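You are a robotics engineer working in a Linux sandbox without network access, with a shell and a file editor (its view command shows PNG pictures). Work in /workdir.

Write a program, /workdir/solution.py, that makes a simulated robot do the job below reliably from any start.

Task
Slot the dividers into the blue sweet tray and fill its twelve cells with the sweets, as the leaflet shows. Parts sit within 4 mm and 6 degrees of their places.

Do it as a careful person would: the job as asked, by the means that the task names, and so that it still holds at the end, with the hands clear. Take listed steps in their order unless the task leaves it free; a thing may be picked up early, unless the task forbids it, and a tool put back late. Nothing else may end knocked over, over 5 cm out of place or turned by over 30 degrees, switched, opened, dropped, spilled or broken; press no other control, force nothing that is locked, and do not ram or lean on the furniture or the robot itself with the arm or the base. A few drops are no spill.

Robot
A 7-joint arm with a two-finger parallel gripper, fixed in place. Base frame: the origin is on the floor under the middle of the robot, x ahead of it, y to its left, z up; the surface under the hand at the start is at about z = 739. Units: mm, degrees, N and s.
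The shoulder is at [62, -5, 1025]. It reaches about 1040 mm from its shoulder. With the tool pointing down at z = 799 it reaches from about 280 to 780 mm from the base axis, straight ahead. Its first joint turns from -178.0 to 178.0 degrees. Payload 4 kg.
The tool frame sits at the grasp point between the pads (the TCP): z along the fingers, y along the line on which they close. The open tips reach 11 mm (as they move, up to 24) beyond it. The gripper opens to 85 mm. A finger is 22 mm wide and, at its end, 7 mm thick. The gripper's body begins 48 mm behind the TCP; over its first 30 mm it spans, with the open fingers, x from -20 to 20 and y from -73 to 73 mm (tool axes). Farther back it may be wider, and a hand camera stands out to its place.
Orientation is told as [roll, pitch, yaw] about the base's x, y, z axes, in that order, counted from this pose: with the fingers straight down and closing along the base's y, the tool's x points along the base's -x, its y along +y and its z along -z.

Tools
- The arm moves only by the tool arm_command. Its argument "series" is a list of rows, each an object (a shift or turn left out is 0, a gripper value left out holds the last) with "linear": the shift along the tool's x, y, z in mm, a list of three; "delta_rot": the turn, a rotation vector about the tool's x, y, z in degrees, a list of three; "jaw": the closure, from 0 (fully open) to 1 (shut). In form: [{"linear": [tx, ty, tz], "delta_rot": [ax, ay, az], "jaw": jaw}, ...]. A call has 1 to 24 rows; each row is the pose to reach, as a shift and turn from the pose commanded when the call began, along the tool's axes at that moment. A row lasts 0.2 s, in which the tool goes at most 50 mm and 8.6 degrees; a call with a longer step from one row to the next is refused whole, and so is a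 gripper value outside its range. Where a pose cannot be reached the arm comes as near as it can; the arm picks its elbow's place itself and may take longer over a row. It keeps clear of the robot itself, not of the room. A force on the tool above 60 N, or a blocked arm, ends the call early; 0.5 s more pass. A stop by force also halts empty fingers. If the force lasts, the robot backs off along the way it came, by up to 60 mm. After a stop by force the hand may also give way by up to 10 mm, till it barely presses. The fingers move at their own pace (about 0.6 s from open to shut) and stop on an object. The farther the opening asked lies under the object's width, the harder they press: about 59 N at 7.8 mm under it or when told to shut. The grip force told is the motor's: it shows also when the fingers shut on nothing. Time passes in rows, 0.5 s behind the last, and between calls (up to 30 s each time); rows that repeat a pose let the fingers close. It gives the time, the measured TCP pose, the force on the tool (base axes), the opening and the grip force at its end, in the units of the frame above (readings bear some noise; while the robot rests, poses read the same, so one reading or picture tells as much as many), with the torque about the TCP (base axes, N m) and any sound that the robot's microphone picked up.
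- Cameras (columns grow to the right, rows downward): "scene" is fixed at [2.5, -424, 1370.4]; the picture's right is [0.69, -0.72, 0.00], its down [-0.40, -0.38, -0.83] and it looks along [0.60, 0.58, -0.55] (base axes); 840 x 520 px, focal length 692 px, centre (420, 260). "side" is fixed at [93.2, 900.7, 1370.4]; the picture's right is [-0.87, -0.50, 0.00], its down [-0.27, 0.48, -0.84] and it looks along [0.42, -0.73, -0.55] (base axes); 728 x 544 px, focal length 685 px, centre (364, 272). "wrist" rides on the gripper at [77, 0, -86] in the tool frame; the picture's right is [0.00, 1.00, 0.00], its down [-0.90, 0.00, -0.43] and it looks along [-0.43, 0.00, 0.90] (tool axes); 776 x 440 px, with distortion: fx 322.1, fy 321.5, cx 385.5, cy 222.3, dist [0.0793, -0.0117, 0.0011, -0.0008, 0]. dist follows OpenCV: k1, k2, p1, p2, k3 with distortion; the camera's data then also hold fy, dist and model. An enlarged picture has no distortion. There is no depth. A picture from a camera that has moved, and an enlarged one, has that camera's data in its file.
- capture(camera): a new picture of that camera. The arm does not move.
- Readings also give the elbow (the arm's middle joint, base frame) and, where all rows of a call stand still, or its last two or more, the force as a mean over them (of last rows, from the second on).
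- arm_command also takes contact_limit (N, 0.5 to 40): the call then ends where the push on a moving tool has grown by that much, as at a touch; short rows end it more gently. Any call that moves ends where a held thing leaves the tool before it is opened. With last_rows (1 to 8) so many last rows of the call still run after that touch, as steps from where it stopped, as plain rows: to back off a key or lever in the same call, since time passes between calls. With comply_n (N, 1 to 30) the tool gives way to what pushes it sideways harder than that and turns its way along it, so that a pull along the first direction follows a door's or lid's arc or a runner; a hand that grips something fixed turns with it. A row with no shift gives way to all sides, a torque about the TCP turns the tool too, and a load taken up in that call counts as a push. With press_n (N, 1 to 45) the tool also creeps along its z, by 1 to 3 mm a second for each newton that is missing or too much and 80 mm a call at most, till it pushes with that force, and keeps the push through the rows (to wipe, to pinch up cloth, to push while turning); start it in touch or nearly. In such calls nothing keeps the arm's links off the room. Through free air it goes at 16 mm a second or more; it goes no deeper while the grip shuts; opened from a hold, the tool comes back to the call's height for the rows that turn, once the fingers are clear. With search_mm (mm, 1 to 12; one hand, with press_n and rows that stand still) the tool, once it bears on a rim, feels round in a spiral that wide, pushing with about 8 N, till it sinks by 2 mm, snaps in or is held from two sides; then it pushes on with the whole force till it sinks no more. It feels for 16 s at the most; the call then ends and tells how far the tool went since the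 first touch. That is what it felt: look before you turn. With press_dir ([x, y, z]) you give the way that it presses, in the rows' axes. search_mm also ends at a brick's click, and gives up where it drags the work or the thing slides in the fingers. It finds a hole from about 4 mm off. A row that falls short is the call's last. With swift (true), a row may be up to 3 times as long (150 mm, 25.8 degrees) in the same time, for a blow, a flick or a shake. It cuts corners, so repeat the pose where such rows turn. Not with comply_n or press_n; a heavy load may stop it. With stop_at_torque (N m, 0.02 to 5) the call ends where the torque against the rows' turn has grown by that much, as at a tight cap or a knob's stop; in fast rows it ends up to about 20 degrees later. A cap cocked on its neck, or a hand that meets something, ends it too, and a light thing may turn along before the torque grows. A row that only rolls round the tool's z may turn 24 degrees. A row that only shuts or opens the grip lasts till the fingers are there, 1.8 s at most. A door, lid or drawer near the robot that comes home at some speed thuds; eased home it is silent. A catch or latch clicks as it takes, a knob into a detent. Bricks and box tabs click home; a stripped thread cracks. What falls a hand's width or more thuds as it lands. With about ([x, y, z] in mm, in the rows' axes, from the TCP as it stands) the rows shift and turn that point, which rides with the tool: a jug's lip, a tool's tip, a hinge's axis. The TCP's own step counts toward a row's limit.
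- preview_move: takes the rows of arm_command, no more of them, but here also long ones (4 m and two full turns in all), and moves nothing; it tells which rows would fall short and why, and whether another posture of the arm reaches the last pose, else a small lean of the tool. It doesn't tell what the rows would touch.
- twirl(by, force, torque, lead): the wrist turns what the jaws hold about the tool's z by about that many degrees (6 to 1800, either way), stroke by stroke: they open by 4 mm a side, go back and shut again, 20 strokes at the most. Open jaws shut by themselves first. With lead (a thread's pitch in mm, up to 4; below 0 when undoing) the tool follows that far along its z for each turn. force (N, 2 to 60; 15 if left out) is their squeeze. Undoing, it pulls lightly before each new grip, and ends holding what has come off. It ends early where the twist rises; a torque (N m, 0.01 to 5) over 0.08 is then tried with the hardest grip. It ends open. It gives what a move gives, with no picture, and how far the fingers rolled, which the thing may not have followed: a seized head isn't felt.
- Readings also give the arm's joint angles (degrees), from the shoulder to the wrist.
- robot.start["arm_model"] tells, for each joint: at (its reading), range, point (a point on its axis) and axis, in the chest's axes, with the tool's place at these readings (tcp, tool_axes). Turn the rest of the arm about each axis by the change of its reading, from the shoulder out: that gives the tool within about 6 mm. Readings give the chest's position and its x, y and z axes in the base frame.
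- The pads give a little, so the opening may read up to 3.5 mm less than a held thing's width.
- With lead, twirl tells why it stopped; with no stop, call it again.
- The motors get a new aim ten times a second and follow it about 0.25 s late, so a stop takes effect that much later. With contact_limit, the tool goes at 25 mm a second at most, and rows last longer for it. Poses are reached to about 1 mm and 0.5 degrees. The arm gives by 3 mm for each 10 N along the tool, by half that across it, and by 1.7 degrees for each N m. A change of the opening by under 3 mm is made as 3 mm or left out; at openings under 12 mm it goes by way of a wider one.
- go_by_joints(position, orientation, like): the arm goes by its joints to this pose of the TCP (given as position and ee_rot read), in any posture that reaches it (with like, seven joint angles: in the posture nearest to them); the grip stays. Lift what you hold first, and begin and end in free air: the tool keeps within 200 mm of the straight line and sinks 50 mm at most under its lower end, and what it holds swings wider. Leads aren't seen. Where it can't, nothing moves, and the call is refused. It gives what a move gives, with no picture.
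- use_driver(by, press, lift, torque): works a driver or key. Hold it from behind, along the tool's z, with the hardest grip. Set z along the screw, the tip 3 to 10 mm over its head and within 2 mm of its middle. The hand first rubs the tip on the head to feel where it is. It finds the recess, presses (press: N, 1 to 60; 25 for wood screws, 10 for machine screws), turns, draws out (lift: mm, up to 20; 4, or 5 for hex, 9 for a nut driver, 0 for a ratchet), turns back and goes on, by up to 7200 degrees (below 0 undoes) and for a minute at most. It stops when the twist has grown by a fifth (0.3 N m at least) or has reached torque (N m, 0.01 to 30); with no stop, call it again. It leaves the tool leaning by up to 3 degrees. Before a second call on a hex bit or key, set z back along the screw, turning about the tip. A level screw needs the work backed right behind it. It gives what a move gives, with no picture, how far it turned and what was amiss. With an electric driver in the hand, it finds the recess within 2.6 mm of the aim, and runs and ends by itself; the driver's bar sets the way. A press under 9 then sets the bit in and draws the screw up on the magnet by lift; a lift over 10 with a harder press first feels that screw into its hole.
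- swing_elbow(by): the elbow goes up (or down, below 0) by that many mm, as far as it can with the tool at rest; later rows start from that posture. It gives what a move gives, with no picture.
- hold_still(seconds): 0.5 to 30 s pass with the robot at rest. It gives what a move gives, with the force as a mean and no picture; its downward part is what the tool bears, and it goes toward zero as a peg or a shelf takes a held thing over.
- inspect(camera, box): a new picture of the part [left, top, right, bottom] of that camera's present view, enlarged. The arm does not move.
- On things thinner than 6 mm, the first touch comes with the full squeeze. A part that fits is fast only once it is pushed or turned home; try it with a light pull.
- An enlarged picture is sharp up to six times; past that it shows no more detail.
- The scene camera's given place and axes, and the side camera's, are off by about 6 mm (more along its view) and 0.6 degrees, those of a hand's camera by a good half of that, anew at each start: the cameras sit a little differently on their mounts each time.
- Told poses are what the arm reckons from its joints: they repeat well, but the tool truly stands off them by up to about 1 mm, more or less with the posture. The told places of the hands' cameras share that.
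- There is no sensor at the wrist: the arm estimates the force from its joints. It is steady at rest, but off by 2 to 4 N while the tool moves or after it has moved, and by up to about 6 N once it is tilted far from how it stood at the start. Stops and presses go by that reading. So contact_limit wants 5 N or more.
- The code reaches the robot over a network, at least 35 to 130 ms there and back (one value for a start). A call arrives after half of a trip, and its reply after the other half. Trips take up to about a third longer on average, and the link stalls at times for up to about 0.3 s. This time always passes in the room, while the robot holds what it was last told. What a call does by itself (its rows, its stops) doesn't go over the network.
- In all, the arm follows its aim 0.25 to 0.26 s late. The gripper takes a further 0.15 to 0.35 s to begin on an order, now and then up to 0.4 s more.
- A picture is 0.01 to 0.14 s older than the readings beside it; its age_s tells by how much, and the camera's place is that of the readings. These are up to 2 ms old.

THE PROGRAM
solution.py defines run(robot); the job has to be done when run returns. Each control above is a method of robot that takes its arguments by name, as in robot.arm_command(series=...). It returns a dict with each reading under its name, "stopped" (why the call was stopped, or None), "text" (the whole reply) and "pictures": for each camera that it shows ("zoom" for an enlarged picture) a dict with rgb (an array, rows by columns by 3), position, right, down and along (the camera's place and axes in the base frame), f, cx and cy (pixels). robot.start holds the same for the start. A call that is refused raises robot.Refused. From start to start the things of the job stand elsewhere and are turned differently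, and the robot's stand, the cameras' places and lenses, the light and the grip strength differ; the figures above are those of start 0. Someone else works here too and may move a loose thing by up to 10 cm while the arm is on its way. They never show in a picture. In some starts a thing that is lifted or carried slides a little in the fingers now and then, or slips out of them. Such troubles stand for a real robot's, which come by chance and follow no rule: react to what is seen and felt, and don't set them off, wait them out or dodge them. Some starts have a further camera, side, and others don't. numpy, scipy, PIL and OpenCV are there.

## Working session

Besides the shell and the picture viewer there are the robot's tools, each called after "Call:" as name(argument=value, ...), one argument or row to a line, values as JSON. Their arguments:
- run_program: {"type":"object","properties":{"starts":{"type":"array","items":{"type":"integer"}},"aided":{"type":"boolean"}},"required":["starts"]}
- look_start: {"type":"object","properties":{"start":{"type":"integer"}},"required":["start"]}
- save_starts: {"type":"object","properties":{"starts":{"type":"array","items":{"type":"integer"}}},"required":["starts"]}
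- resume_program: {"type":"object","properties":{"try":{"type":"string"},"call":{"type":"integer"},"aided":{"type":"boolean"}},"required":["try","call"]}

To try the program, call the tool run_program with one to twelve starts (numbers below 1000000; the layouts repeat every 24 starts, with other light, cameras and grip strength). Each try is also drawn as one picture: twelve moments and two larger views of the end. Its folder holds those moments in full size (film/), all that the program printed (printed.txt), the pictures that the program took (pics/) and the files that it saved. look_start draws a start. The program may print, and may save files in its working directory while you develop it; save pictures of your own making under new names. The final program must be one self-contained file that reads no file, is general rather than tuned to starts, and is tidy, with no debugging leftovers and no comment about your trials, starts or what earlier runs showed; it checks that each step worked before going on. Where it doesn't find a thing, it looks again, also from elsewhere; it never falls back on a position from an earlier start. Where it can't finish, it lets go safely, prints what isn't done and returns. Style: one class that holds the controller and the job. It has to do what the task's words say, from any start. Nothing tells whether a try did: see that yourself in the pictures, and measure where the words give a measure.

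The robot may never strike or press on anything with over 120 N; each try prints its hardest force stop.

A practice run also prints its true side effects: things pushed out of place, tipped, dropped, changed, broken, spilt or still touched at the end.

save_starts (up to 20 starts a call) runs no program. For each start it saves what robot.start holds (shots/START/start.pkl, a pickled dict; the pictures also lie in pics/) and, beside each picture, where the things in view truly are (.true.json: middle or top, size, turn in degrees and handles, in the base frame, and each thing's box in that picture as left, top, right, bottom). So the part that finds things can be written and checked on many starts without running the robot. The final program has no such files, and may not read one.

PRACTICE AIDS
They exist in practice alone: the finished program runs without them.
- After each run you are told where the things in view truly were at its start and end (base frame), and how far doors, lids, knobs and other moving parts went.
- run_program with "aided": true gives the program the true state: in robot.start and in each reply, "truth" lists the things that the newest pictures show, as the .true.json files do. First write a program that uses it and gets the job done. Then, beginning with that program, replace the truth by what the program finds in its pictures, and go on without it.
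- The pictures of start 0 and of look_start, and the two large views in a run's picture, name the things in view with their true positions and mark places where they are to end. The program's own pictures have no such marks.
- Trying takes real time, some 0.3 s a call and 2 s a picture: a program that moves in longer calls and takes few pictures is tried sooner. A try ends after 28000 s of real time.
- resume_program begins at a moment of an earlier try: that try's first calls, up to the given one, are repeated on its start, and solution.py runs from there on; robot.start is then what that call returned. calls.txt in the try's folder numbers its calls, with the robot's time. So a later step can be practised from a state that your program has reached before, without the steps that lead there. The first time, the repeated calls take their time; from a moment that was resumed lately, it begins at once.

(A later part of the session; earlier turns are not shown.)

View /workdir/dev/a.png

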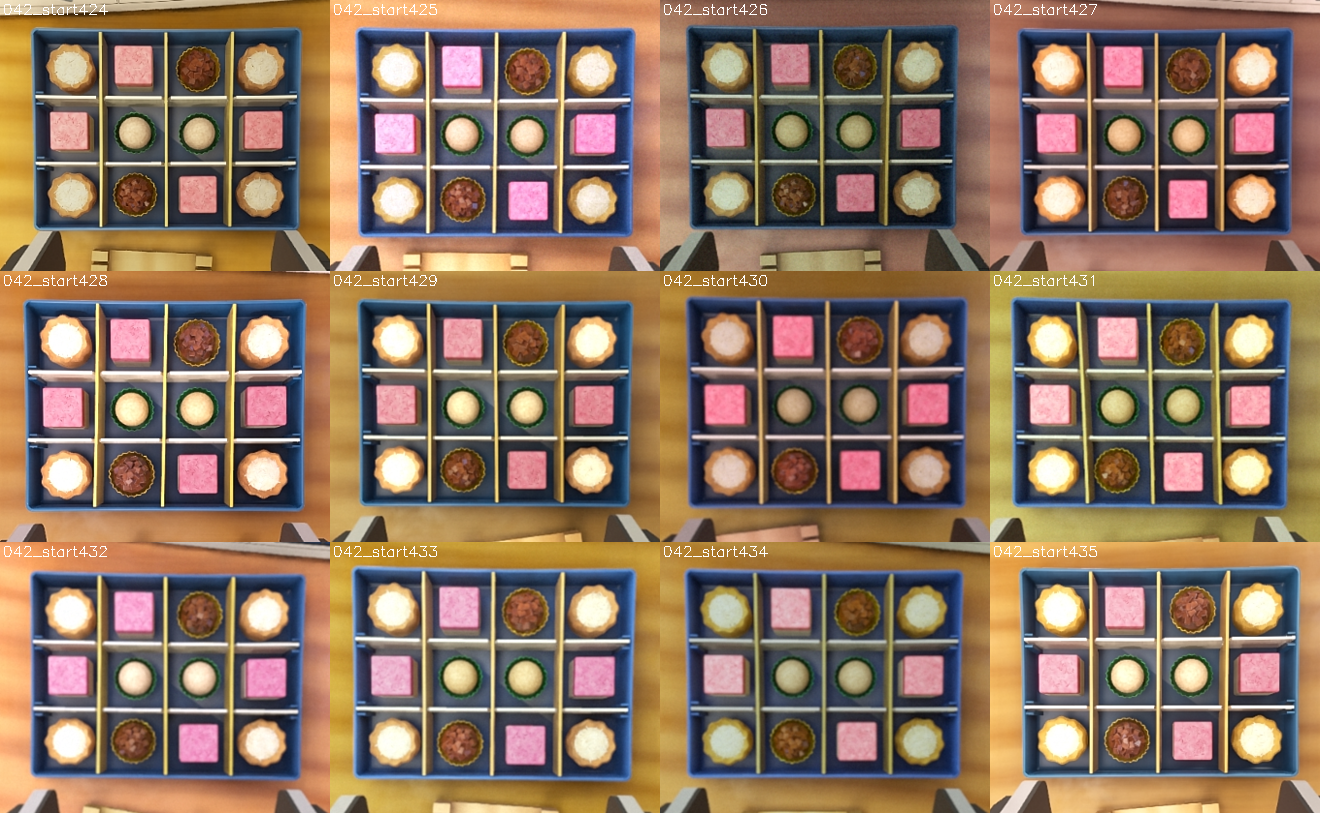

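```bash
cd /workdir/dev; ./L 042 431 360 409 150 | sed 's/ j \[[^]]*\]//'
```

```text
 < plan_body_grasp (8.03 ([626.1 196.5 774.5 73.9 -15. 0.] 43.5 53.5))
 #186 arm 15 [626.1 197.1 813.6] F [1.2 0.1 -1.2] op 53.9 0.2 
 #187 arm 12 [626.2 196.7 774.] F [0. 0.2 -0.2] op 53.9 0.1 
 #188 arm 1 [626.3 196.7 774.2] F [0.4 -0.4 -0.2] op 48.7 0 
 #189 arm 1 [626.3 196.7 774.2] F [0.6 -0.1 0.1] op 45.9 0.1 
 #190 arm 1 [626.3 196.7 774.3] F [0.4 -0.3 -0.1] op 42.8 0.2 
 #191 arm 1 [626.3 196.4 774.9] F [-0.8 -0.2 -0.6] op 37.5 0.2 
 #192 hol 0 [626.2 196.1 774.6] F [0.2 -0.2 -0.9] op 39.7 0.3 
 < pinch None
 > stand_up tart [625.3 193.6 757.3] R86/75
 #193 arm 9 [626.4 196.3 780.4] F [0.4 -0.9 -0.3] op 39.7 0.2 STOP stopped in row 1: the held thing left the too
 #194 cap
 HELD coconut tart [2.7 0.3 19.3] tilt 84 yaw -22.0
 < measure None
 < holding False load None
 #195 arm 1 [626.3 196.3 780.7] F [0.3 -1.1 -0.6] op 51.5 0 
 #196 arm 4 [626.5 196.9 808.7] F [0.1 -1.3 -1.6] op 51.5 0.1 
 < stand_up [625.3 193.6 757.3]
 #197 arm 3 [626.6 196.8 818.4] F [-0.4 -1.8 -1.5] op 51.5 0.1 
 > find_body tart ([625.3 193.6 757.3] [625.3 193.6 757.3])
 #198 arm 15 [530.8 215.7 837.8] F [0.5 0.6 -1.9] op 85.2 0 
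 #199 cap
 #200 arm 7 [616.3 190.1 848.6] F [0.4 0.6 -1.1] op 85.2 0 
 #201 cap
 #202 arm 7 [564. 117.7 838.] F [0.9 -1.5 -1.1] op 85.2 0 
 #203 cap
 < fit_body (0.694 [631. 186.5 756.5] R87/78 -0.79 -1.82 -2.07)
 < fit_body (0.693 [631. 186.4 756.6] R86/79 -0.43 -2.09 -2.29)
 < fit_body (0.694 [631. 186.5 756.7] R87/78 -0.75 -1.85 -2.09)
 < find_body ([631. 186.5 756.5] R87/78) at [-138.7 -77.4 20.7] err [0. -0.5 0.5] tilt 84
 < plan_body_grasp (1.35 ([633.3 197.1 775.3 78.1 -30. 0.] 43.1 53.1))
 #204 arm 17 [633.3 196.9 815.3] F [0. -1. -0.7] op 53.3 0 
 #205 arm 12 [633.8 196.6 775.3] F [-0.1 -1.5 -1.2] op 53.3 0 
 #206 arm 1 [633.8 196.6 775.4] F [-0.2 -1.6 -1.2] op 48.4 0.7 
 #207 arm 1 [633.8 196.6 775.4] F [-0.3 -1.3 -1.] op 44.3 0 
 #208 arm 1 [633.8 196.6 775.4] F [0. -1.4 -1.3] op 41.2 0 
 #209 arm 1 [633.9 196.6 775.6] F [0. -1.3 -0.8] op 38.8 1.3 
 #210 hol 0 [633.9 196.6 775.6] F [-0.1 -1.5 -0.1] op 38.8 0.8 
 < pinch None
 > stand_up tart [631. 186.5 756.5] R87/78
 #211 arm 9 [633.5 197.3 832.6] F [-0.1 0.3 -0.3] op 38.8 1.2 
 > set_down None 55 0
 #212 arm 24 [555.6 198.5 804.9] F [1.8 0.2 -1.6] op 38.8 1.5 
 #213 arm 4 [546.1 198.8 801.] F [1.9 -0.5 -1.4] op 38.8 1.1 
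 #214 arm 10 [546.8 198. 759.7] F [2.1 -1.3 -0.5] op 38.8 1.1 
 #215 arm 1 [546.8 198. 759.8] F [2.4 -1.2 -0.2] op 52.4 0.1 
 #216 arm 6 [546.7 198.3 806.5] F [2.1 -0.6 -1.4] op 52.4 0.1 
 < set_down [556.1 183. 735.9]
 < stand_up [556.1 183. 735.9]
 #217 arm 3 [546.4 198.3 817.1] F [2.1 -1.1 -1.9] op 52.4 0 
```

```bash
cd /workdir; cmp dev/main.py solution.py && echo same; cp dev/main.py dev/main_v9.py
ls runs/036_start300 runs/036_start300/film | head -40; ls runs/036_start300/pics | tail -4; cat dev/ends.py; python3 -m pyflakes solution.py 2>&1 | head
```

```text
same
runs/036_start300:
calls.txt
film
film.png
pics
printed.txt
solution.py

runs/036_start300/film:
00_0s.png
01_23s.png
02_52s.png
03_90s.png
04_119s.png
05_155s.png
06_195s.png
07_247s.png
08_308s.png
09_426s.png
10_526s.png
11_618s.png
451_wrist.json
451_wrist.png
453_wrist.json
453_wrist.png
# ends.py RUN [starts] : tray crops from the last wrist picture of each try
import sys,glob,json; from rv import *
ds=[d for d in sorted(glob.glob(f'/workdir/runs/{sys.argv[1]}_start*')) if len(sys.argv)<3 or d.split('start')[-1] in sys.argv[2:]]
ims=[]; n=min(4,len(ds)) if len(ds)>4 else min(2,len(ds)); w=1320//max(n,2)
for d in ds:
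    f=sorted(glob.glob(d+'/pics/*_wrist.png'),key=lambda f:int(f.split('/')[-1].split('_')[0]))[-1]
    im=cv2.imread(f)[25:305,215:555,::-1]; im=cv2.resize(im,(w,w*280//340),interpolation=cv2.INTER_CUBIC); cv2.putText(im,d.split('/')[-1],(2,14),0,0.5,(255,255,255)); ims.append(im)
ims+=[ims[0]*0]*(-len(ims)%n); save('a',np.vstack([np.hstack(ims[i:i+n]) for i in range(0,len(ims),n)]))
python3.13: No module named pyflakes
```

Call:
run_program(
  starts=[1000,1001,1002,1003,1004,1005,1006,1007,1008,1009,1010,1011],
)

```text
start 1000: the program ran to its end; ended at 640 s after 422 calls; force stops 0; side effects: none; picture: runs/043_start1000/film.png
truly, at the start (base frame, mm): blue sweet tray middle [670.0, -37.0, 755.0], turned -102.0 degrees; long divider middle [520.0, 11.0, 759.0], turned -106.0 degrees; long divider middle [548.0, 4.0, 759.0], turned -106.0 degrees; short divider middle [437.0, 35.0, 759.0], turned -106.0 degrees; short divider middle [465.0, 27.0, 759.0], turned -106.0 degrees; short divider middle [492.0, 19.0, 759.0], turned -106.0 degrees; coconut tart middle [463.0, 170.0, 751.0], turned 74.0 degrees; coconut drop middle [892.0, 202.0, 754.0], turned -68.0 degrees; pink coconut square middle [528.0, 173.0, 754.0], turned 179.0 degrees; coconut tart middle [642.0, 253.0, 751.0], turned -148.0 degrees; pink coconut square middle [529.0, 245.0, 754.0], turned 160.0 degrees; tamarind ball middle [747.0, 162.0, 755.0], turned -56.0 degrees; tamarind ball middle [613.0, -299.0, 755.0], turned -51.0 degrees; pink coconut square middle [672.0, -205.0, 754.0], turned -97.0 degrees; coconut tart middle [385.0, -205.0, 751.0], turned 98.0 degrees; pink coconut square middle [685.0, -278.0, 754.0], turned -99.0 degrees
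truly, at the end (base frame, mm): blue sweet tray middle [671.0, -37.0, 755.0], turned -103.0 degrees; long divider middle [641.0, -30.0, 758.0], turned -103.0 degrees; long divider middle [700.0, -44.0, 758.0], turned -103.0 degrees; short divider middle [657.0, -96.0, 758.0], turned 167.0 degrees; short divider middle [671.0, -37.0, 758.0], turned 167.0 degrees; short divider middle [684.0, 22.0, 758.0], turned 167.0 degrees; coconut tart middle [632.0, 65.0, 755.0], turned 77.0 degrees; coconut drop middle [618.0, 5.0, 758.0], turned -141.0 degrees; pink coconut square middle [691.0, 52.0, 758.0], turned 167.0 degrees; coconut tart middle [751.0, 38.0, 755.0], turned -132.0 degrees; pink coconut square middle [606.0, -53.0, 758.0], turned 77.0 degrees; tamarind ball middle [678.0, -6.0, 759.0], turned -43.0 degrees; tamarind ball middle [665.0, -67.0, 759.0], turned -79.0 degrees; pink coconut square middle [737.0, -21.0, 758.0], turned -13.0 degrees; coconut tart middle [592.0, -113.0, 755.0], turned 71.0 degrees; pink coconut square middle [650.0, -126.0, 758.0], turned -103.0 degrees
The tray is filled.

start 1001: the program ran to its end; ended at 664 s after 463 calls; force stops 0; side effects: none; picture: runs/043_start1001/film.png
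truly, at the start (base frame, mm): blue sweet tray middle [608.0, 387.0, 764.0], turned -78.0 degrees; long divider middle [447.0, 382.0, 768.0], turned -78.0 degrees; long divider middle [476.0, 389.0, 768.0], turned -78.0 degrees; short divider middle [362.0, 364.0, 768.0], turned -78.0 degrees; short divider middle [391.0, 370.0, 768.0], turned -78.0 degrees; short divider middle [419.0, 376.0, 768.0], turned -78.0 degrees; coconut tart middle [318.0, 655.0, 760.0], turned 152.0 degrees; coconut drop middle [513.0, 588.0, 763.0], turned -27.0 degrees; pink coconut square middle [346.0, 571.0, 763.0], turned 15.0 degrees; coconut tart middle [507.0, 704.0, 760.0], turned -105.0 degrees; pink coconut square middle [439.0, 590.0, 763.0], turned -152.0 degrees; tamarind ball middle [582.0, 628.0, 764.0], turned -82.0 degrees; tamarind ball middle [385.0, 203.0, 764.0], turned -135.0 degrees; pink coconut square middle [761.0, 232.0, 763.0], turned 63.0 degrees; coconut tart middle [474.0, 78.0, 760.0], turned 140.0 degrees; pink coconut square middle [453.0, 193.0, 763.0], turned 81.0 degrees
truly, at the end (base frame, mm): blue sweet tray middle [602.0, 388.0, 764.0], turned -78.0 degrees; long divider middle [572.0, 382.0, 767.0], turned -78.0 degrees; long divider middle [631.0, 395.0, 767.0], turned -78.0 degrees; short divider middle [615.0, 330.0, 767.0], turned -168.0 degrees; short divider middle [602.0, 388.0, 767.0], turned -168.0 degrees; short divider middle [589.0, 448.0, 767.0], turned -168.0 degrees; coconut tart middle [523.0, 464.0, 764.0], turned 133.0 degrees; coconut drop middle [535.0, 405.0, 767.0], turned -15.0 degrees; pink coconut square middle [582.0, 477.0, 767.0], turned 12.0 degrees; coconut tart middle [642.0, 492.0, 764.0], turned -107.0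 degrees; pink coconut square middle [550.0, 345.0, 767.0], turned -167.0 degrees; tamarind ball middle [595.0, 419.0, 768.0], turned -70.0 degrees; tamarind ball middle [608.0, 358.0, 768.0], turned -108.0 degrees; pink coconut square middle [655.0, 432.0, 767.0], turned 12.0 degrees; coconut tart middle [562.0, 286.0, 764.0], turned -177.0 degrees; pink coconut square middle [621.0, 299.0, 767.0], turned 103.0 degrees
The tray is filled.

start 1002: the program ran to its end; ended at 580 s after 390 calls; force stops 0; side effects: none; picture: runs/043_start1002/film.png
truly, at the start (base frame, mm): blue sweet tray middle [749.0, 83.0, 756.0], turned -94.0 degrees; long divider middle [594.0, 95.0, 760.0], turned -94.0 degrees; long divider middle [622.0, 93.0, 760.0], turned -94.0 degrees; short divider middle [507.0, 102.0, 760.0], turned -94.0 degrees; short divider middle [536.0, 99.0, 760.0], turned -94.0 degrees; short divider middle [565.0, 97.0, 760.0], turned -94.0 degrees; coconut tart middle [688.0, 343.0, 752.0], turned 5.0 degrees; coconut drop middle [866.0, 371.0, 755.0], turned 29.0 degrees; pink coconut square middle [704.0, 260.0, 755.0], turned -177.0 degrees; coconut tart middle [598.0, 301.0, 752.0], turned -98.0 degrees; pink coconut square middle [503.0, 298.0, 755.0], turned -34.0 degrees; tamarind ball middle [818.0, 305.0, 756.0], turned -86.0 degrees; tamarind ball middle [674.0, -203.0, 756.0], turned -23.0 degrees; pink coconut square middle [828.0, -154.0, 755.0], turned 167.0 degrees; coconut tart middle [566.0, -79.0, 752.0], turned -167.0 degrees; pink coconut square middle [735.0, -216.0, 755.0], turned 166.0 degrees
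truly, at the end (base frame, mm): blue sweet tray middle [753.0, 86.0, 756.0], turned -94.0 degrees; long divider middle [722.0, 89.0, 759.0], turned -94.0 degrees; long divider middle [783.0, 84.0, 759.0], turned -94.0 degrees; short divider middle [748.0, 26.0, 759.0], turned 175.0 degrees; short divider middle [753.0, 86.0, 760.0], turned 175.0 degrees; short divider middle [757.0, 148.0, 759.0], turned 175.0 degrees; coconut tart middle [821.0, 173.0, 756.0], turned 15.0 degrees; coconut drop middle [694.0, 121.0, 759.0], turned -49.0 degrees; pink coconut square middle [816.0, 112.0, 759.0], turned 86.0 degrees; coconut tart middle [699.0, 182.0, 756.0], turned -88.0 degrees; pink coconut square middle [760.0, 178.0, 759.0], turned -94.0 degrees; tamarind ball middle [755.0, 118.0, 760.0], turned -64.0 degrees; tamarind ball middle [750.0, 54.0, 760.0], turned -57.0 degrees; pink coconut square middle [746.0, -6.0, 759.0], turned 176.0 degrees; coconut tart middle [807.0, -9.0, 756.0], turned 159.0 degrees; pink coconut square middle [690.0, 60.0, 759.0], turned 176.0 degrees
The tray is filled.

start 1003: the program ran to its end; ended at 612 s after 396 calls; force stops 0; side effects: none; picture: runs/043_start1003/film.png
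truly, at the start (base frame, mm): blue sweet tray middle [430.0, 569.0, 749.0], turned 1.0 degrees; long divider middle [419.0, 387.0, 753.0], turned -5.0 degrees; long divider middle [422.0, 416.0, 753.0], turned -5.0 degrees; short divider middle [411.0, 300.0, 753.0], turned -5.0 degrees; short divider middle [413.0, 329.0, 753.0], turned -5.0 degrees; short divider middle [416.0, 358.0, 753.0], turned -5.0 degrees; coconut tart middle [132.0, 370.0, 745.0], turned 175.0 degrees; coconut drop middle [249.0, 296.0, 748.0], turned -176.0 degrees; pink coconut square middle [180.0, 688.0, 748.0], turned -27.0 degrees; coconut tart middle [223.0, 564.0, 745.0], turned 57.0 degrees; pink coconut square middle [214.0, 355.0, 748.0], turned -79.0 degrees; tamarind ball middle [257.0, 472.0, 749.0], turned -105.0 degrees; tamarind ball middle [590.0, 400.0, 749.0], turned -56.0 degrees; pink coconut square middle [653.0, 545.0, 748.0], turned 150.0 degrees; coconut tart middle [639.0, 625.0, 745.0], turned 56.0 degrees; pink coconut square middle [633.0, 476.0, 748.0], turned -51.0 degrees
truly, at the end (base frame, mm): blue sweet tray middle [431.0, 571.0, 749.0], turned 1.0 degrees; long divider middle [432.0, 541.0, 752.0], turned 1.0 degrees; long divider middle [430.0, 601.0, 752.0], turned 1.0 degrees; short divider middle [370.0, 569.0, 752.0], turned 91.0 degrees; short divider middle [431.0, 571.0, 752.0], turned 93.0 degrees; short divider middle [493.0, 572.0, 752.0], turned 91.0 degrees; coconut tart middle [341.0, 508.0, 749.0], turned 147.0 degrees; coconut drop middle [403.0, 510.0, 752.0], turned 173.0 degrees; pink coconut square middle [399.0, 631.0, 752.0], turned 1.0 degrees; coconut tart middle [338.0, 630.0, 749.0], turned 29.0 degrees; pink coconut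 square middle [340.0, 569.0, 752.0], turned -89.0 degrees; tamarind ball middle [401.0, 571.0, 753.0], turned -119.0 degrees; tamarind ball middle [462.0, 572.0, 753.0], turned -39.0 degrees; pink coconut square middle [523.0, 573.0, 752.0], turned -179.0 degrees; coconut tart middle [521.0, 633.0, 749.0], turned 59.0 degrees; pink coconut square middle [463.0, 510.0, 752.0], turned -89.0 degrees
The tray is filled.

start 1004: the program ran to its end; ended at 646 s after 439 calls; force stops 0; side effects: none; picture: runs/043_start1004/film.png
truly, at the start (base frame, mm): blue sweet tray middle [738.0, 155.0, 754.0], turned -102.0 degrees; long divider middle [563.0, 169.0, 758.0], turned -104.0 degrees; long divider middle [591.0, 161.0, 758.0], turned -104.0 degrees; short divider middle [479.0, 190.0, 758.0], turned -104.0 degrees; short divider middle [507.0, 183.0, 758.0], turned -104.0 degrees; short divider middle [535.0, 176.0, 758.0], turned -104.0 degrees; coconut tart middle [939.0, 294.0, 750.0], turned -44.0 degrees; coconut drop middle [625.0, 334.0, 753.0], turned -176.0 degrees; pink coconut square middle [533.0, 362.0, 752.0], turned 66.0 degrees; coconut tart middle [716.0, 373.0, 750.0], turned 169.0 degrees; pink coconut square middle [564.0, 463.0, 752.0], turned -32.0 degrees; tamarind ball middle [872.0, 347.0, 754.0], turned -39.0 degrees; tamarind ball middle [655.0, -2.0, 754.0], turned -172.0 degrees; pink coconut square middle [502.0, -42.0, 752.0], turned 43.0 degrees; coconut tart middle [767.0, -60.0, 750.0], turned -8.0 degrees; pink coconut square middle [700.0, -153.0, 752.0], turned -20.0 degrees
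truly, at the end (base frame, mm): blue sweet tray middle [739.0, 155.0, 754.0], turned -102.0 degrees; long divider middle [710.0, 161.0, 757.0], turned -102.0 degrees; long divider middle [769.0, 148.0, 757.0], turned -102.0 degrees; short divider middle [726.0, 95.0, 757.0], turned 167.0 degrees; short divider middle [739.0, 155.0, 757.0], turned 168.0 degrees; short divider middle [752.0, 215.0, 757.0], turned 168.0 degrees; coconut tart middle [698.0, 257.0, 754.0], turned -103.0 degrees; coconut drop middle [688.0, 198.0, 757.0], turned -176.0 degrees; pink coconut square middle [805.0, 172.0, 756.0], turned -12.0 degrees; coconut tart middle [818.0, 231.0, 754.0], turned 171.0 degrees; pink coconut square middle [759.0, 244.0, 756.0], turned -12.0 degrees; tamarind ball middle [747.0, 186.0, 758.0], turned -126.0 degrees; tamarind ball middle [733.0, 125.0, 758.0], turned -171.0 degrees; pink coconut square middle [674.0, 137.0, 756.0], turned 78.0 degrees; coconut tart middle [780.0, 53.0, 754.0], turned 23.0 degrees; pink coconut square middle [721.0, 65.0, 756.0], turned -12.0 degrees
The tray is filled.

start 1005: the program ran to its end; ended at 659 s after 448 calls; force stops 0; side effects: none; picture: runs/043_start1005/film.png
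truly, at the start (base frame, mm): blue sweet tray middle [614.0, 164.0, 760.0], turned -90.0 degrees; long divider middle [446.0, 133.0, 764.0], turned -83.0 degrees; long divider middle [474.0, 136.0, 764.0], turned -83.0 degrees; short divider middle [359.0, 122.0, 764.0], turned -83.0 degrees; short divider middle [388.0, 125.0, 764.0], turned -83.0 degrees; short divider middle [417.0, 129.0, 764.0], turned -83.0 degrees; coconut tart middle [381.0, 412.0, 756.0], turned -154.0 degrees; coconut drop middle [519.0, 408.0, 759.0], turned 108.0 degrees; pink coconut square middle [466.0, 324.0, 759.0], turned 57.0 degrees; coconut tart middle [774.0, 389.0, 756.0], turned -95.0 degrees; pink coconut square middle [389.0, 342.0, 759.0], turned 111.0 degrees; tamarind ball middle [670.0, 430.0, 760.0], turned -36.0 degrees; tamarind ball middle [423.0, -124.0, 760.0], turned 22.0 degrees; pink coconut square middle [404.0, -45.0, 759.0], turned -89.0 degrees; coconut tart middle [331.0, -130.0, 756.0], turned 44.0 degrees; pink coconut square middle [658.0, -96.0, 759.0], turned 118.0 degrees
truly, at the end (base frame, mm): blue sweet tray middle [618.0, 167.0, 760.0], turned -89.0 degrees; long divider middle [587.0, 167.0, 763.0], turned -89.0 degrees; long divider middle [648.0, 168.0, 763.0], turned -89.0 degrees; short divider middle [618.0, 107.0, 763.0], turned -180.0 degrees; short divider middle [618.0, 168.0, 763.0], turned -179.0 degrees; short divider middle [617.0, 228.0, 763.0], turned -179.0 degrees; coconut tart middle [555.0, 258.0, 760.0], turned -152.0 degrees; coconut drop middle [557.0, 197.0, 763.0], turned 107.0 degrees; pink coconut square middle [679.0, 199.0, 763.0], turned 1.0 degrees; coconut tart middle [678.0, 260.0, 760.0], turned -79.0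 degrees; pink coconut square middle [616.0, 258.0, 763.0], turned 90.0 degrees; tamarind ball middle [619.0, 196.0, 764.0], turned -23.0 degrees; tamarind ball middle [618.0, 137.0, 764.0], turned -8.0 degrees; pink coconut square middle [558.0, 136.0, 763.0], turned -90.0 degrees; coconut tart middle [558.0, 75.0, 760.0], turned 61.0 degrees; pink coconut square middle [618.0, 75.0, 763.0], turned 91.0 degrees
The tray is filled.

start 1006: the program ran to its end; ended at 633 s after 425 calls; force stops 0; side effects: none; picture: runs/043_start1006/film.png
truly, at the start (base frame, mm): blue sweet tray middle [602.0, 311.0, 758.0], turned -43.0 degrees; long divider middle [451.0, 223.0, 762.0], turned -34.0 degrees; long divider middle [468.0, 247.0, 762.0], turned -34.0 degrees; short divider middle [403.0, 151.0, 762.0], turned -34.0 degrees; short divider middle [419.0, 175.0, 762.0], turned -34.0 degrees; short divider middle [435.0, 199.0, 762.0], turned -34.0 degrees; coconut tart middle [261.0, 290.0, 754.0], turned 125.0 degrees; coconut drop middle [303.0, 349.0, 757.0], turned -125.0 degrees; pink coconut square middle [549.0, 610.0, 756.0], turned 154.0 degrees; coconut tart middle [400.0, 515.0, 754.0], turned -117.0 degrees; pink coconut square middle [482.0, 544.0, 756.0], turned -88.0 degrees; tamarind ball middle [430.0, 436.0, 758.0], turned -149.0 degrees; tamarind ball middle [747.0, 100.0, 758.0], turned -41.0 degrees; pink coconut square middle [822.0, 213.0, 756.0], turned -93.0 degrees; coconut tart middle [656.0, 10.0, 754.0], turned 48.0 degrees; pink coconut square middle [659.0, 129.0, 756.0], turned 25.0 degrees
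truly, at the end (base frame, mm): blue sweet tray middle [607.0, 312.0, 758.0], turned -43.0 degrees; long divider middle [587.0, 290.0, 761.0], turned -43.0 degrees; long divider middle [628.0, 335.0, 761.0], turned -43.0 degrees; short divider middle [563.0, 354.0, 761.0], turned 48.0 degrees; short divider middle [607.0, 313.0, 761.0], turned 47.0 degrees; short divider middle [652.0, 271.0, 761.0], turned 48.0 degrees; coconut tart middle [498.0, 330.0, 758.0], turned 159.0 degrees; coconut drop middle [544.0, 288.0, 761.0], turned -180.0 degrees; pink coconut square middle [540.0, 376.0, 760.0], turned 137.0 degrees; coconut tart middle [581.0, 418.0, 758.0], turned -78.0 degrees; pink coconut square middle [626.0, 378.0, 760.0], turned -133.0 degrees; tamarind ball middle [585.0, 334.0, 762.0], turned 168.0 degrees; tamarind ball middle [629.0, 291.0, 762.0], turned -50.0 degrees; pink coconut square middle [674.0, 250.0, 760.0], turned -43.0 degrees; coconut tart middle [632.0, 206.0, 758.0], turned 47.0 degrees; pink coconut square middle [587.0, 247.0, 760.0], turned 47.0 degrees
The tray is filled.

start 1007: the program ran to its end; ended at 846 s after 570 calls; force stops 0; side effects: none; picture: runs/043_start1007/film.png
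truly, at the start (base frame, mm): blue sweet tray middle [686.0, 30.0, 751.0], turned -103.0 degrees; long divider middle [520.0, 61.0, 755.0], turned -101.0 degrees; long divider middle [549.0, 55.0, 755.0], turned -101.0 degrees; short divider middle [435.0, 77.0, 755.0], turned -101.0 degrees; short divider middle [463.0, 71.0, 755.0], turned -101.0 degrees; short divider middle [492.0, 66.0, 755.0], turned -101.0 degrees; coconut tart middle [623.0, 339.0, 747.0], turned -25.0 degrees; coconut drop middle [719.0, 209.0, 750.0], turned 90.0 degrees; pink coconut square middle [712.0, 292.0, 750.0], turned -164.0 degrees; coconut tart middle [556.0, 246.0, 747.0], turned -87.0 degrees; pink coconut square middle [918.0, 281.0, 750.0], turned 25.0 degrees; tamarind ball middle [638.0, 222.0, 751.0], turned 25.0 degrees; tamarind ball middle [660.0, -278.0, 751.0], turned -81.0 degrees; pink coconut square middle [689.0, -179.0, 750.0], turned -158.0 degrees; coconut tart middle [420.0, -95.0, 747.0], turned -2.0 degrees; pink coconut square middle [378.0, -183.0, 750.0], turned 23.0 degrees
truly, at the end (base frame, mm): blue sweet tray middle [686.0, 30.0, 751.0], turned -103.0 degrees; long divider middle [656.0, 38.0, 754.0], turned -103.0 degrees; long divider middle [716.0, 24.0, 754.0], turned -103.0 degrees; short divider middle [672.0, -29.0, 754.0], turned 167.0 degrees; short divider middle [687.0, 32.0, 754.0], turned 167.0 degrees; short divider middle [700.0, 91.0, 754.0], turned 167.0 degrees; coconut tart middle [648.0, 134.0, 751.0], turned 16.0 degrees; coconut drop middle [634.0, 74.0, 754.0], turned 109.0 degrees; pink coconut square middle [707.0, 121.0, 754.0], turned 167.0 degrees; coconut tart middle [766.0, 106.0, 751.0], turned -84.0 degrees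; pink coconut square middle [620.0, 15.0, 754.0], turned 77.0 degrees; tamarind ball middle [693.0, 60.0, 755.0], turned 29.0 degrees; tamarind ball middle [678.0, 1.0, 755.0], turned -109.0 degrees; pink coconut square middle [753.0, 47.0, 754.0], turned 166.0 degrees; coconut tart middle [606.0, -44.0, 751.0], turned 46.0 degrees; pink coconut square middle [666.0, -57.0, 754.0], turned 77.0 degrees
The tray is filled.

start 1008: the program ran to its end; ended at 584 s after 389 calls; force stops 0; side effects: none; picture: runs/043_start1008/film.png
truly, at the start (base frame, mm): blue sweet tray middle [654.0, 212.0, 754.0], turned -83.0 degrees; long divider middle [479.0, 218.0, 758.0], turned -93.0 degrees; long divider middle [508.0, 216.0, 758.0], turned -93.0 degrees; short divider middle [392.0, 223.0, 758.0], turned -93.0 degrees; short divider middle [421.0, 222.0, 758.0], turned -93.0 degrees; short divider middle [450.0, 220.0, 758.0], turned -93.0 degrees; coconut tart middle [432.0, 479.0, 750.0], turned -123.0 degrees; coconut drop middle [719.0, 446.0, 753.0], turned -111.0 degrees; pink coconut square middle [506.0, 498.0, 753.0], turned 100.0 degrees; coconut tart middle [412.0, 382.0, 750.0], turned 124.0 degrees; pink coconut square middle [541.0, 410.0, 753.0], turned 34.0 degrees; tamarind ball middle [643.0, 407.0, 754.0], turned -31.0 degrees; tamarind ball middle [784.0, -73.0, 754.0], turned 123.0 degrees; pink coconut square middle [405.0, 69.0, 753.0], turned 32.0 degrees; coconut tart middle [403.0, -67.0, 750.0], turned 72.0 degrees; pink coconut square middle [523.0, -81.0, 753.0], turned -7.0 degrees
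truly, at the end (base frame, mm): blue sweet tray middle [655.0, 214.0, 754.0], turned -83.0 degrees; long divider middle [625.0, 211.0, 757.0], turned -83.0 degrees; long divider middle [686.0, 218.0, 757.0], turned -83.0 degrees; short divider middle [663.0, 154.0, 757.0], turned -173.0 degrees; short divider middle [656.0, 214.0, 757.0], turned -173.0 degrees; short divider middle [648.0, 275.0, 757.0], turned -173.0 degrees; coconut tart middle [583.0, 297.0, 754.0], turned -115.0 degrees; coconut drop middle [719.0, 191.0, 757.0], turned -89.0 degrees; pink coconut square middle [645.0, 305.0, 757.0], turned 97.0 degrees; coconut tart middle [705.0, 313.0, 754.0], turned 130.0 degrees; pink coconut square middle [711.0, 252.0, 757.0], turned 7.0 degrees; tamarind ball middle [652.0, 243.0, 758.0], turned -7.0 degrees; tamarind ball middle [660.0, 183.0, 758.0], turned 176.0 degrees; pink coconut square middle [599.0, 176.0, 757.0], turned 7.0 degrees; coconut tart middle [605.0, 116.0, 754.0], turned 49.0 degrees; pink coconut square middle [666.0, 123.0, 757.0], turned 7.0 degrees
The tray is filled.

start 1009: the program ran to its end; ended at 576 s after 396 calls; force stops 0; side effects: none; picture: runs/043_start1009/film.png
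truly, at the start (base frame, mm): blue sweet tray middle [708.0, 205.0, 751.0], turned -95.0 degrees; long divider middle [550.0, 218.0, 755.0], turned -100.0 degrees; long divider middle [579.0, 214.0, 755.0], turned -100.0 degrees; short divider middle [464.0, 233.0, 755.0], turned -100.0 degrees; short divider middle [493.0, 228.0, 755.0], turned -100.0 degrees; short divider middle [521.0, 223.0, 755.0], turned -100.0 degrees; coconut tart middle [488.0, 443.0, 747.0], turned -32.0 degrees; coconut drop middle [749.0, 393.0, 750.0], turned 152.0 degrees; pink coconut square middle [617.0, 393.0, 749.0], turned 111.0 degrees; coconut tart middle [787.0, 484.0, 747.0], turned -139.0 degrees; pink coconut square middle [542.0, 516.0, 749.0], turned -114.0 degrees; tamarind ball middle [619.0, 488.0, 751.0], turned -167.0 degrees; tamarind ball middle [612.0, 33.0, 751.0], turned 62.0 degrees; pink coconut square middle [699.0, 8.0, 749.0], turned -70.0 degrees; coconut tart middle [502.0, -56.0, 747.0], turned 1.0 degrees; pink coconut square middle [782.0, -67.0, 749.0], turned 144.0 degrees
truly, at the end (base frame, mm): blue sweet tray middle [714.0, 207.0, 751.0], turned -96.0 degrees; long divider middle [683.0, 210.0, 754.0], turned -96.0 degrees; long divider middle [744.0, 204.0, 754.0], turned -96.0 degrees; short divider middle [707.0, 147.0, 754.0], turned 174.0 degrees; short divider middle [714.0, 207.0, 754.0], turned 175.0 degrees; short divider middle [719.0, 268.0, 754.0], turned 175.0 degrees; coconut tart middle [662.0, 304.0, 751.0], turned -36.0 degrees; coconut drop middle [773.0, 170.0, 754.0], turned 163.0 degrees; pink coconut square middle [777.0, 231.0, 753.0], turned 84.0 degrees; coconut tart middle [784.0, 292.0, 751.0], turned -127.0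 degrees; pink coconut square middle [723.0, 298.0, 753.0], turned -95.0 degrees; tamarind ball middle [712.0, 176.0, 755.0], turned -172.0 degrees; tamarind ball middle [717.0, 237.0, 755.0], turned 101.0 degrees; pink coconut square middle [706.0, 116.0, 753.0], turned -95.0 degrees; coconut tart middle [644.0, 122.0, 751.0], turned 41.0 degrees; pink coconut square middle [651.0, 182.0, 753.0], turned 175.0 degrees
The tray is filled.

start 1010: the program ran to its end; ended at 599 s after 399 calls; force stops 0; side effects: none; picture: runs/043_start1010/film.png
truly, at the start (base frame, mm): blue sweet tray middle [730.0, 40.0, 757.0], turned -94.0 degrees; long divider middle [556.0, 74.0, 761.0], turned -93.0 degrees; long divider middle [585.0, 72.0, 761.0], turned -93.0 degrees; short divider middle [469.0, 79.0, 761.0], turned -93.0 degrees; short divider middle [498.0, 77.0, 761.0], turned -93.0 degrees; short divider middle [527.0, 75.0, 761.0], turned -93.0 degrees; coconut tart middle [670.0, 232.0, 753.0], turned 164.0 degrees; coconut drop middle [480.0, 246.0, 756.0], turned 102.0 degrees; pink coconut square middle [515.0, 317.0, 756.0], turned 160.0 degrees; coconut tart middle [861.0, 282.0, 753.0], turned -60.0 degrees; pink coconut square middle [775.0, 220.0, 756.0], turned 30.0 degrees; tamarind ball middle [599.0, 276.0, 757.0], turned 14.0 degrees; tamarind ball middle [456.0, -241.0, 757.0], turned 10.0 degrees; pink coconut square middle [596.0, -133.0, 756.0], turned -144.0 degrees; coconut tart middle [763.0, -220.0, 753.0], turned 0.0 degrees; pink coconut square middle [680.0, -196.0, 756.0], turned -130.0 degrees
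truly, at the end (base frame, mm): blue sweet tray middle [730.0, 40.0, 757.0], turned -94.0 degrees; long divider middle [699.0, 41.0, 760.0], turned -94.0 degrees; long divider middle [760.0, 38.0, 760.0], turned -94.0 degrees; short divider middle [726.0, -21.0, 760.0], turned 177.0 degrees; short divider middle [730.0, 39.0, 760.0], turned 178.0 degrees; short divider middle [734.0, 100.0, 760.0], turned 177.0 degrees; coconut tart middle [796.0, 127.0, 757.0], turned -169.0 degrees; coconut drop middle [671.0, 73.0, 760.0], turned 119.0 degrees; pink coconut square middle [736.0, 132.0, 760.0], turned 87.0 degrees; coconut tart middle [675.0, 135.0, 757.0], turned -33.0 degrees; pink coconut square middle [792.0, 67.0, 760.0], turned -4.0 degrees; tamarind ball middle [732.0, 71.0, 761.0], turned 27.0 degrees; tamarind ball middle [728.0, 9.0, 761.0], turned -1.0 degrees; pink coconut square middle [725.0, -52.0, 760.0], turned -93.0 degrees; coconut tart middle [785.0, -55.0, 757.0], turned -34.0 degrees; pink coconut square middle [667.0, 13.0, 760.0], turned -93.0 degrees
The tray is filled.

start 1011: the program ran to its end; ended at 634 s after 408 calls; force stops 0; side effects: none; picture: runs/043_start1011/film.png
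truly, at the start (base frame, mm): blue sweet tray middle [720.0, 56.0, 764.0], turned -103.0 degrees; long divider middle [561.0, 98.0, 768.0], turned -98.0 degrees; long divider middle [590.0, 94.0, 768.0], turned -98.0 degrees; short divider middle [475.0, 110.0, 768.0], turned -98.0 degrees; short divider middle [504.0, 106.0, 768.0], turned -98.0 degrees; short divider middle [532.0, 102.0, 768.0], turned -98.0 degrees; coconut tart middle [637.0, 249.0, 760.0], turned -9.0 degrees; coconut drop middle [893.0, 319.0, 763.0], turned -33.0 degrees; pink coconut square middle [511.0, 232.0, 762.0], turned -11.0 degrees; coconut tart middle [546.0, 328.0, 760.0], turned 169.0 degrees; pink coconut square middle [552.0, 393.0, 762.0], turned -3.0 degrees; tamarind ball middle [750.0, 306.0, 764.0], turned 163.0 degrees; tamarind ball middle [784.0, -138.0, 764.0], turned 104.0 degrees; pink coconut square middle [676.0, -255.0, 762.0], turned 128.0 degrees; coconut tart middle [529.0, -109.0, 760.0], turned 90.0 degrees; pink coconut square middle [516.0, -217.0, 762.0], turned -70.0 degrees
truly, at the end (base frame, mm): blue sweet tray middle [724.0, 55.0, 764.0], turned -103.0 degrees; long divider middle [694.0, 62.0, 767.0], turned -103.0 degrees; long divider middle [754.0, 49.0, 767.0], turned -103.0 degrees; short divider middle [711.0, -4.0, 767.0], turned 167.0 degrees; short divider middle [724.0, 55.0, 767.0], turned 167.0 degrees; short divider middle [738.0, 115.0, 767.0], turned 167.0 degrees; coconut tart middle [804.0, 131.0, 764.0], turned -10.0 degrees; coconut drop middle [673.0, 101.0, 767.0], turned -104.0 degrees; pink coconut square middle [792.0, 71.0, 766.0], turned -13.0 degrees; coconut tart middle [685.0, 158.0, 764.0], turned 158.0 degrees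; pink coconut square middle [745.0, 145.0, 766.0], turned -13.0 degrees; tamarind ball middle [731.0, 86.0, 768.0], turned 161.0 degrees; tamarind ball middle [718.0, 26.0, 768.0], turned 73.0 degrees; pink coconut square middle [703.0, -34.0, 766.0], turned 167.0 degrees; coconut tart middle [644.0, -21.0, 764.0], turned 136.0 degrees; pink coconut square middle [659.0, 39.0, 766.0], turned -13.0 degrees
The tray is filled.
```

```bash
cd /workdir/dev; export OMP_NUM_THREADS=1; head -c 600 ../runs/043_start1007/calls.txt; echo; cat ../runs/043_start1007/pics/$(ls ../runs/043_start1007/pics | grep json | tail -1); echo; ls ../runs/043_start1007; python3 ends.py 043
```

```text
1 0.1 s capture
2 8.6 s go_by_joints
3 10.6 s arm_command
4 10.6 s capture
5 12.2 s arm_command
6 12.2 s capture
7 16.7 s arm_command
8 16.8 s capture
9 20.8 s arm_command
10 20.8 s capture
11 25.0 s arm_command
12 25.1 s capture
13 27.0 s swing_elbow
14 28.4 s arm_command
15 28.4 s capture
16 32.7 s arm_command
17 32.8 s capture
18 35.2 s swing_elbow
19 39.3 s arm_command
20 39.4 s capture
21 41.8 s arm_command
22 43.9 s arm_command
23 45.1 s arm_command
24 46.6 s arm_command
25 49.0 s arm_command
26 49.1 s capture
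27 50.3 s arm_command
28 52.4 s arm_command
29 55.4 s arm_command
30 57.0 s ar
{"position": [638.4, 43.8, 1054.4], "right": [-0.2311, -0.9729, -0.0016], "down": [-0.9729, 0.2311, 0.0105], "along": [-0.0098, 0.004, -0.9999], "f": 322.1, "cx": 385.5, "cy": 222.3, "fy": 321.5, "dist": [0.0793, -0.0117, 0.0011, -0.0008, 0], "model": "radial", "age_s": 0.051}
calls.txt
film
film.png
pics
printed.txt
solution.py
```

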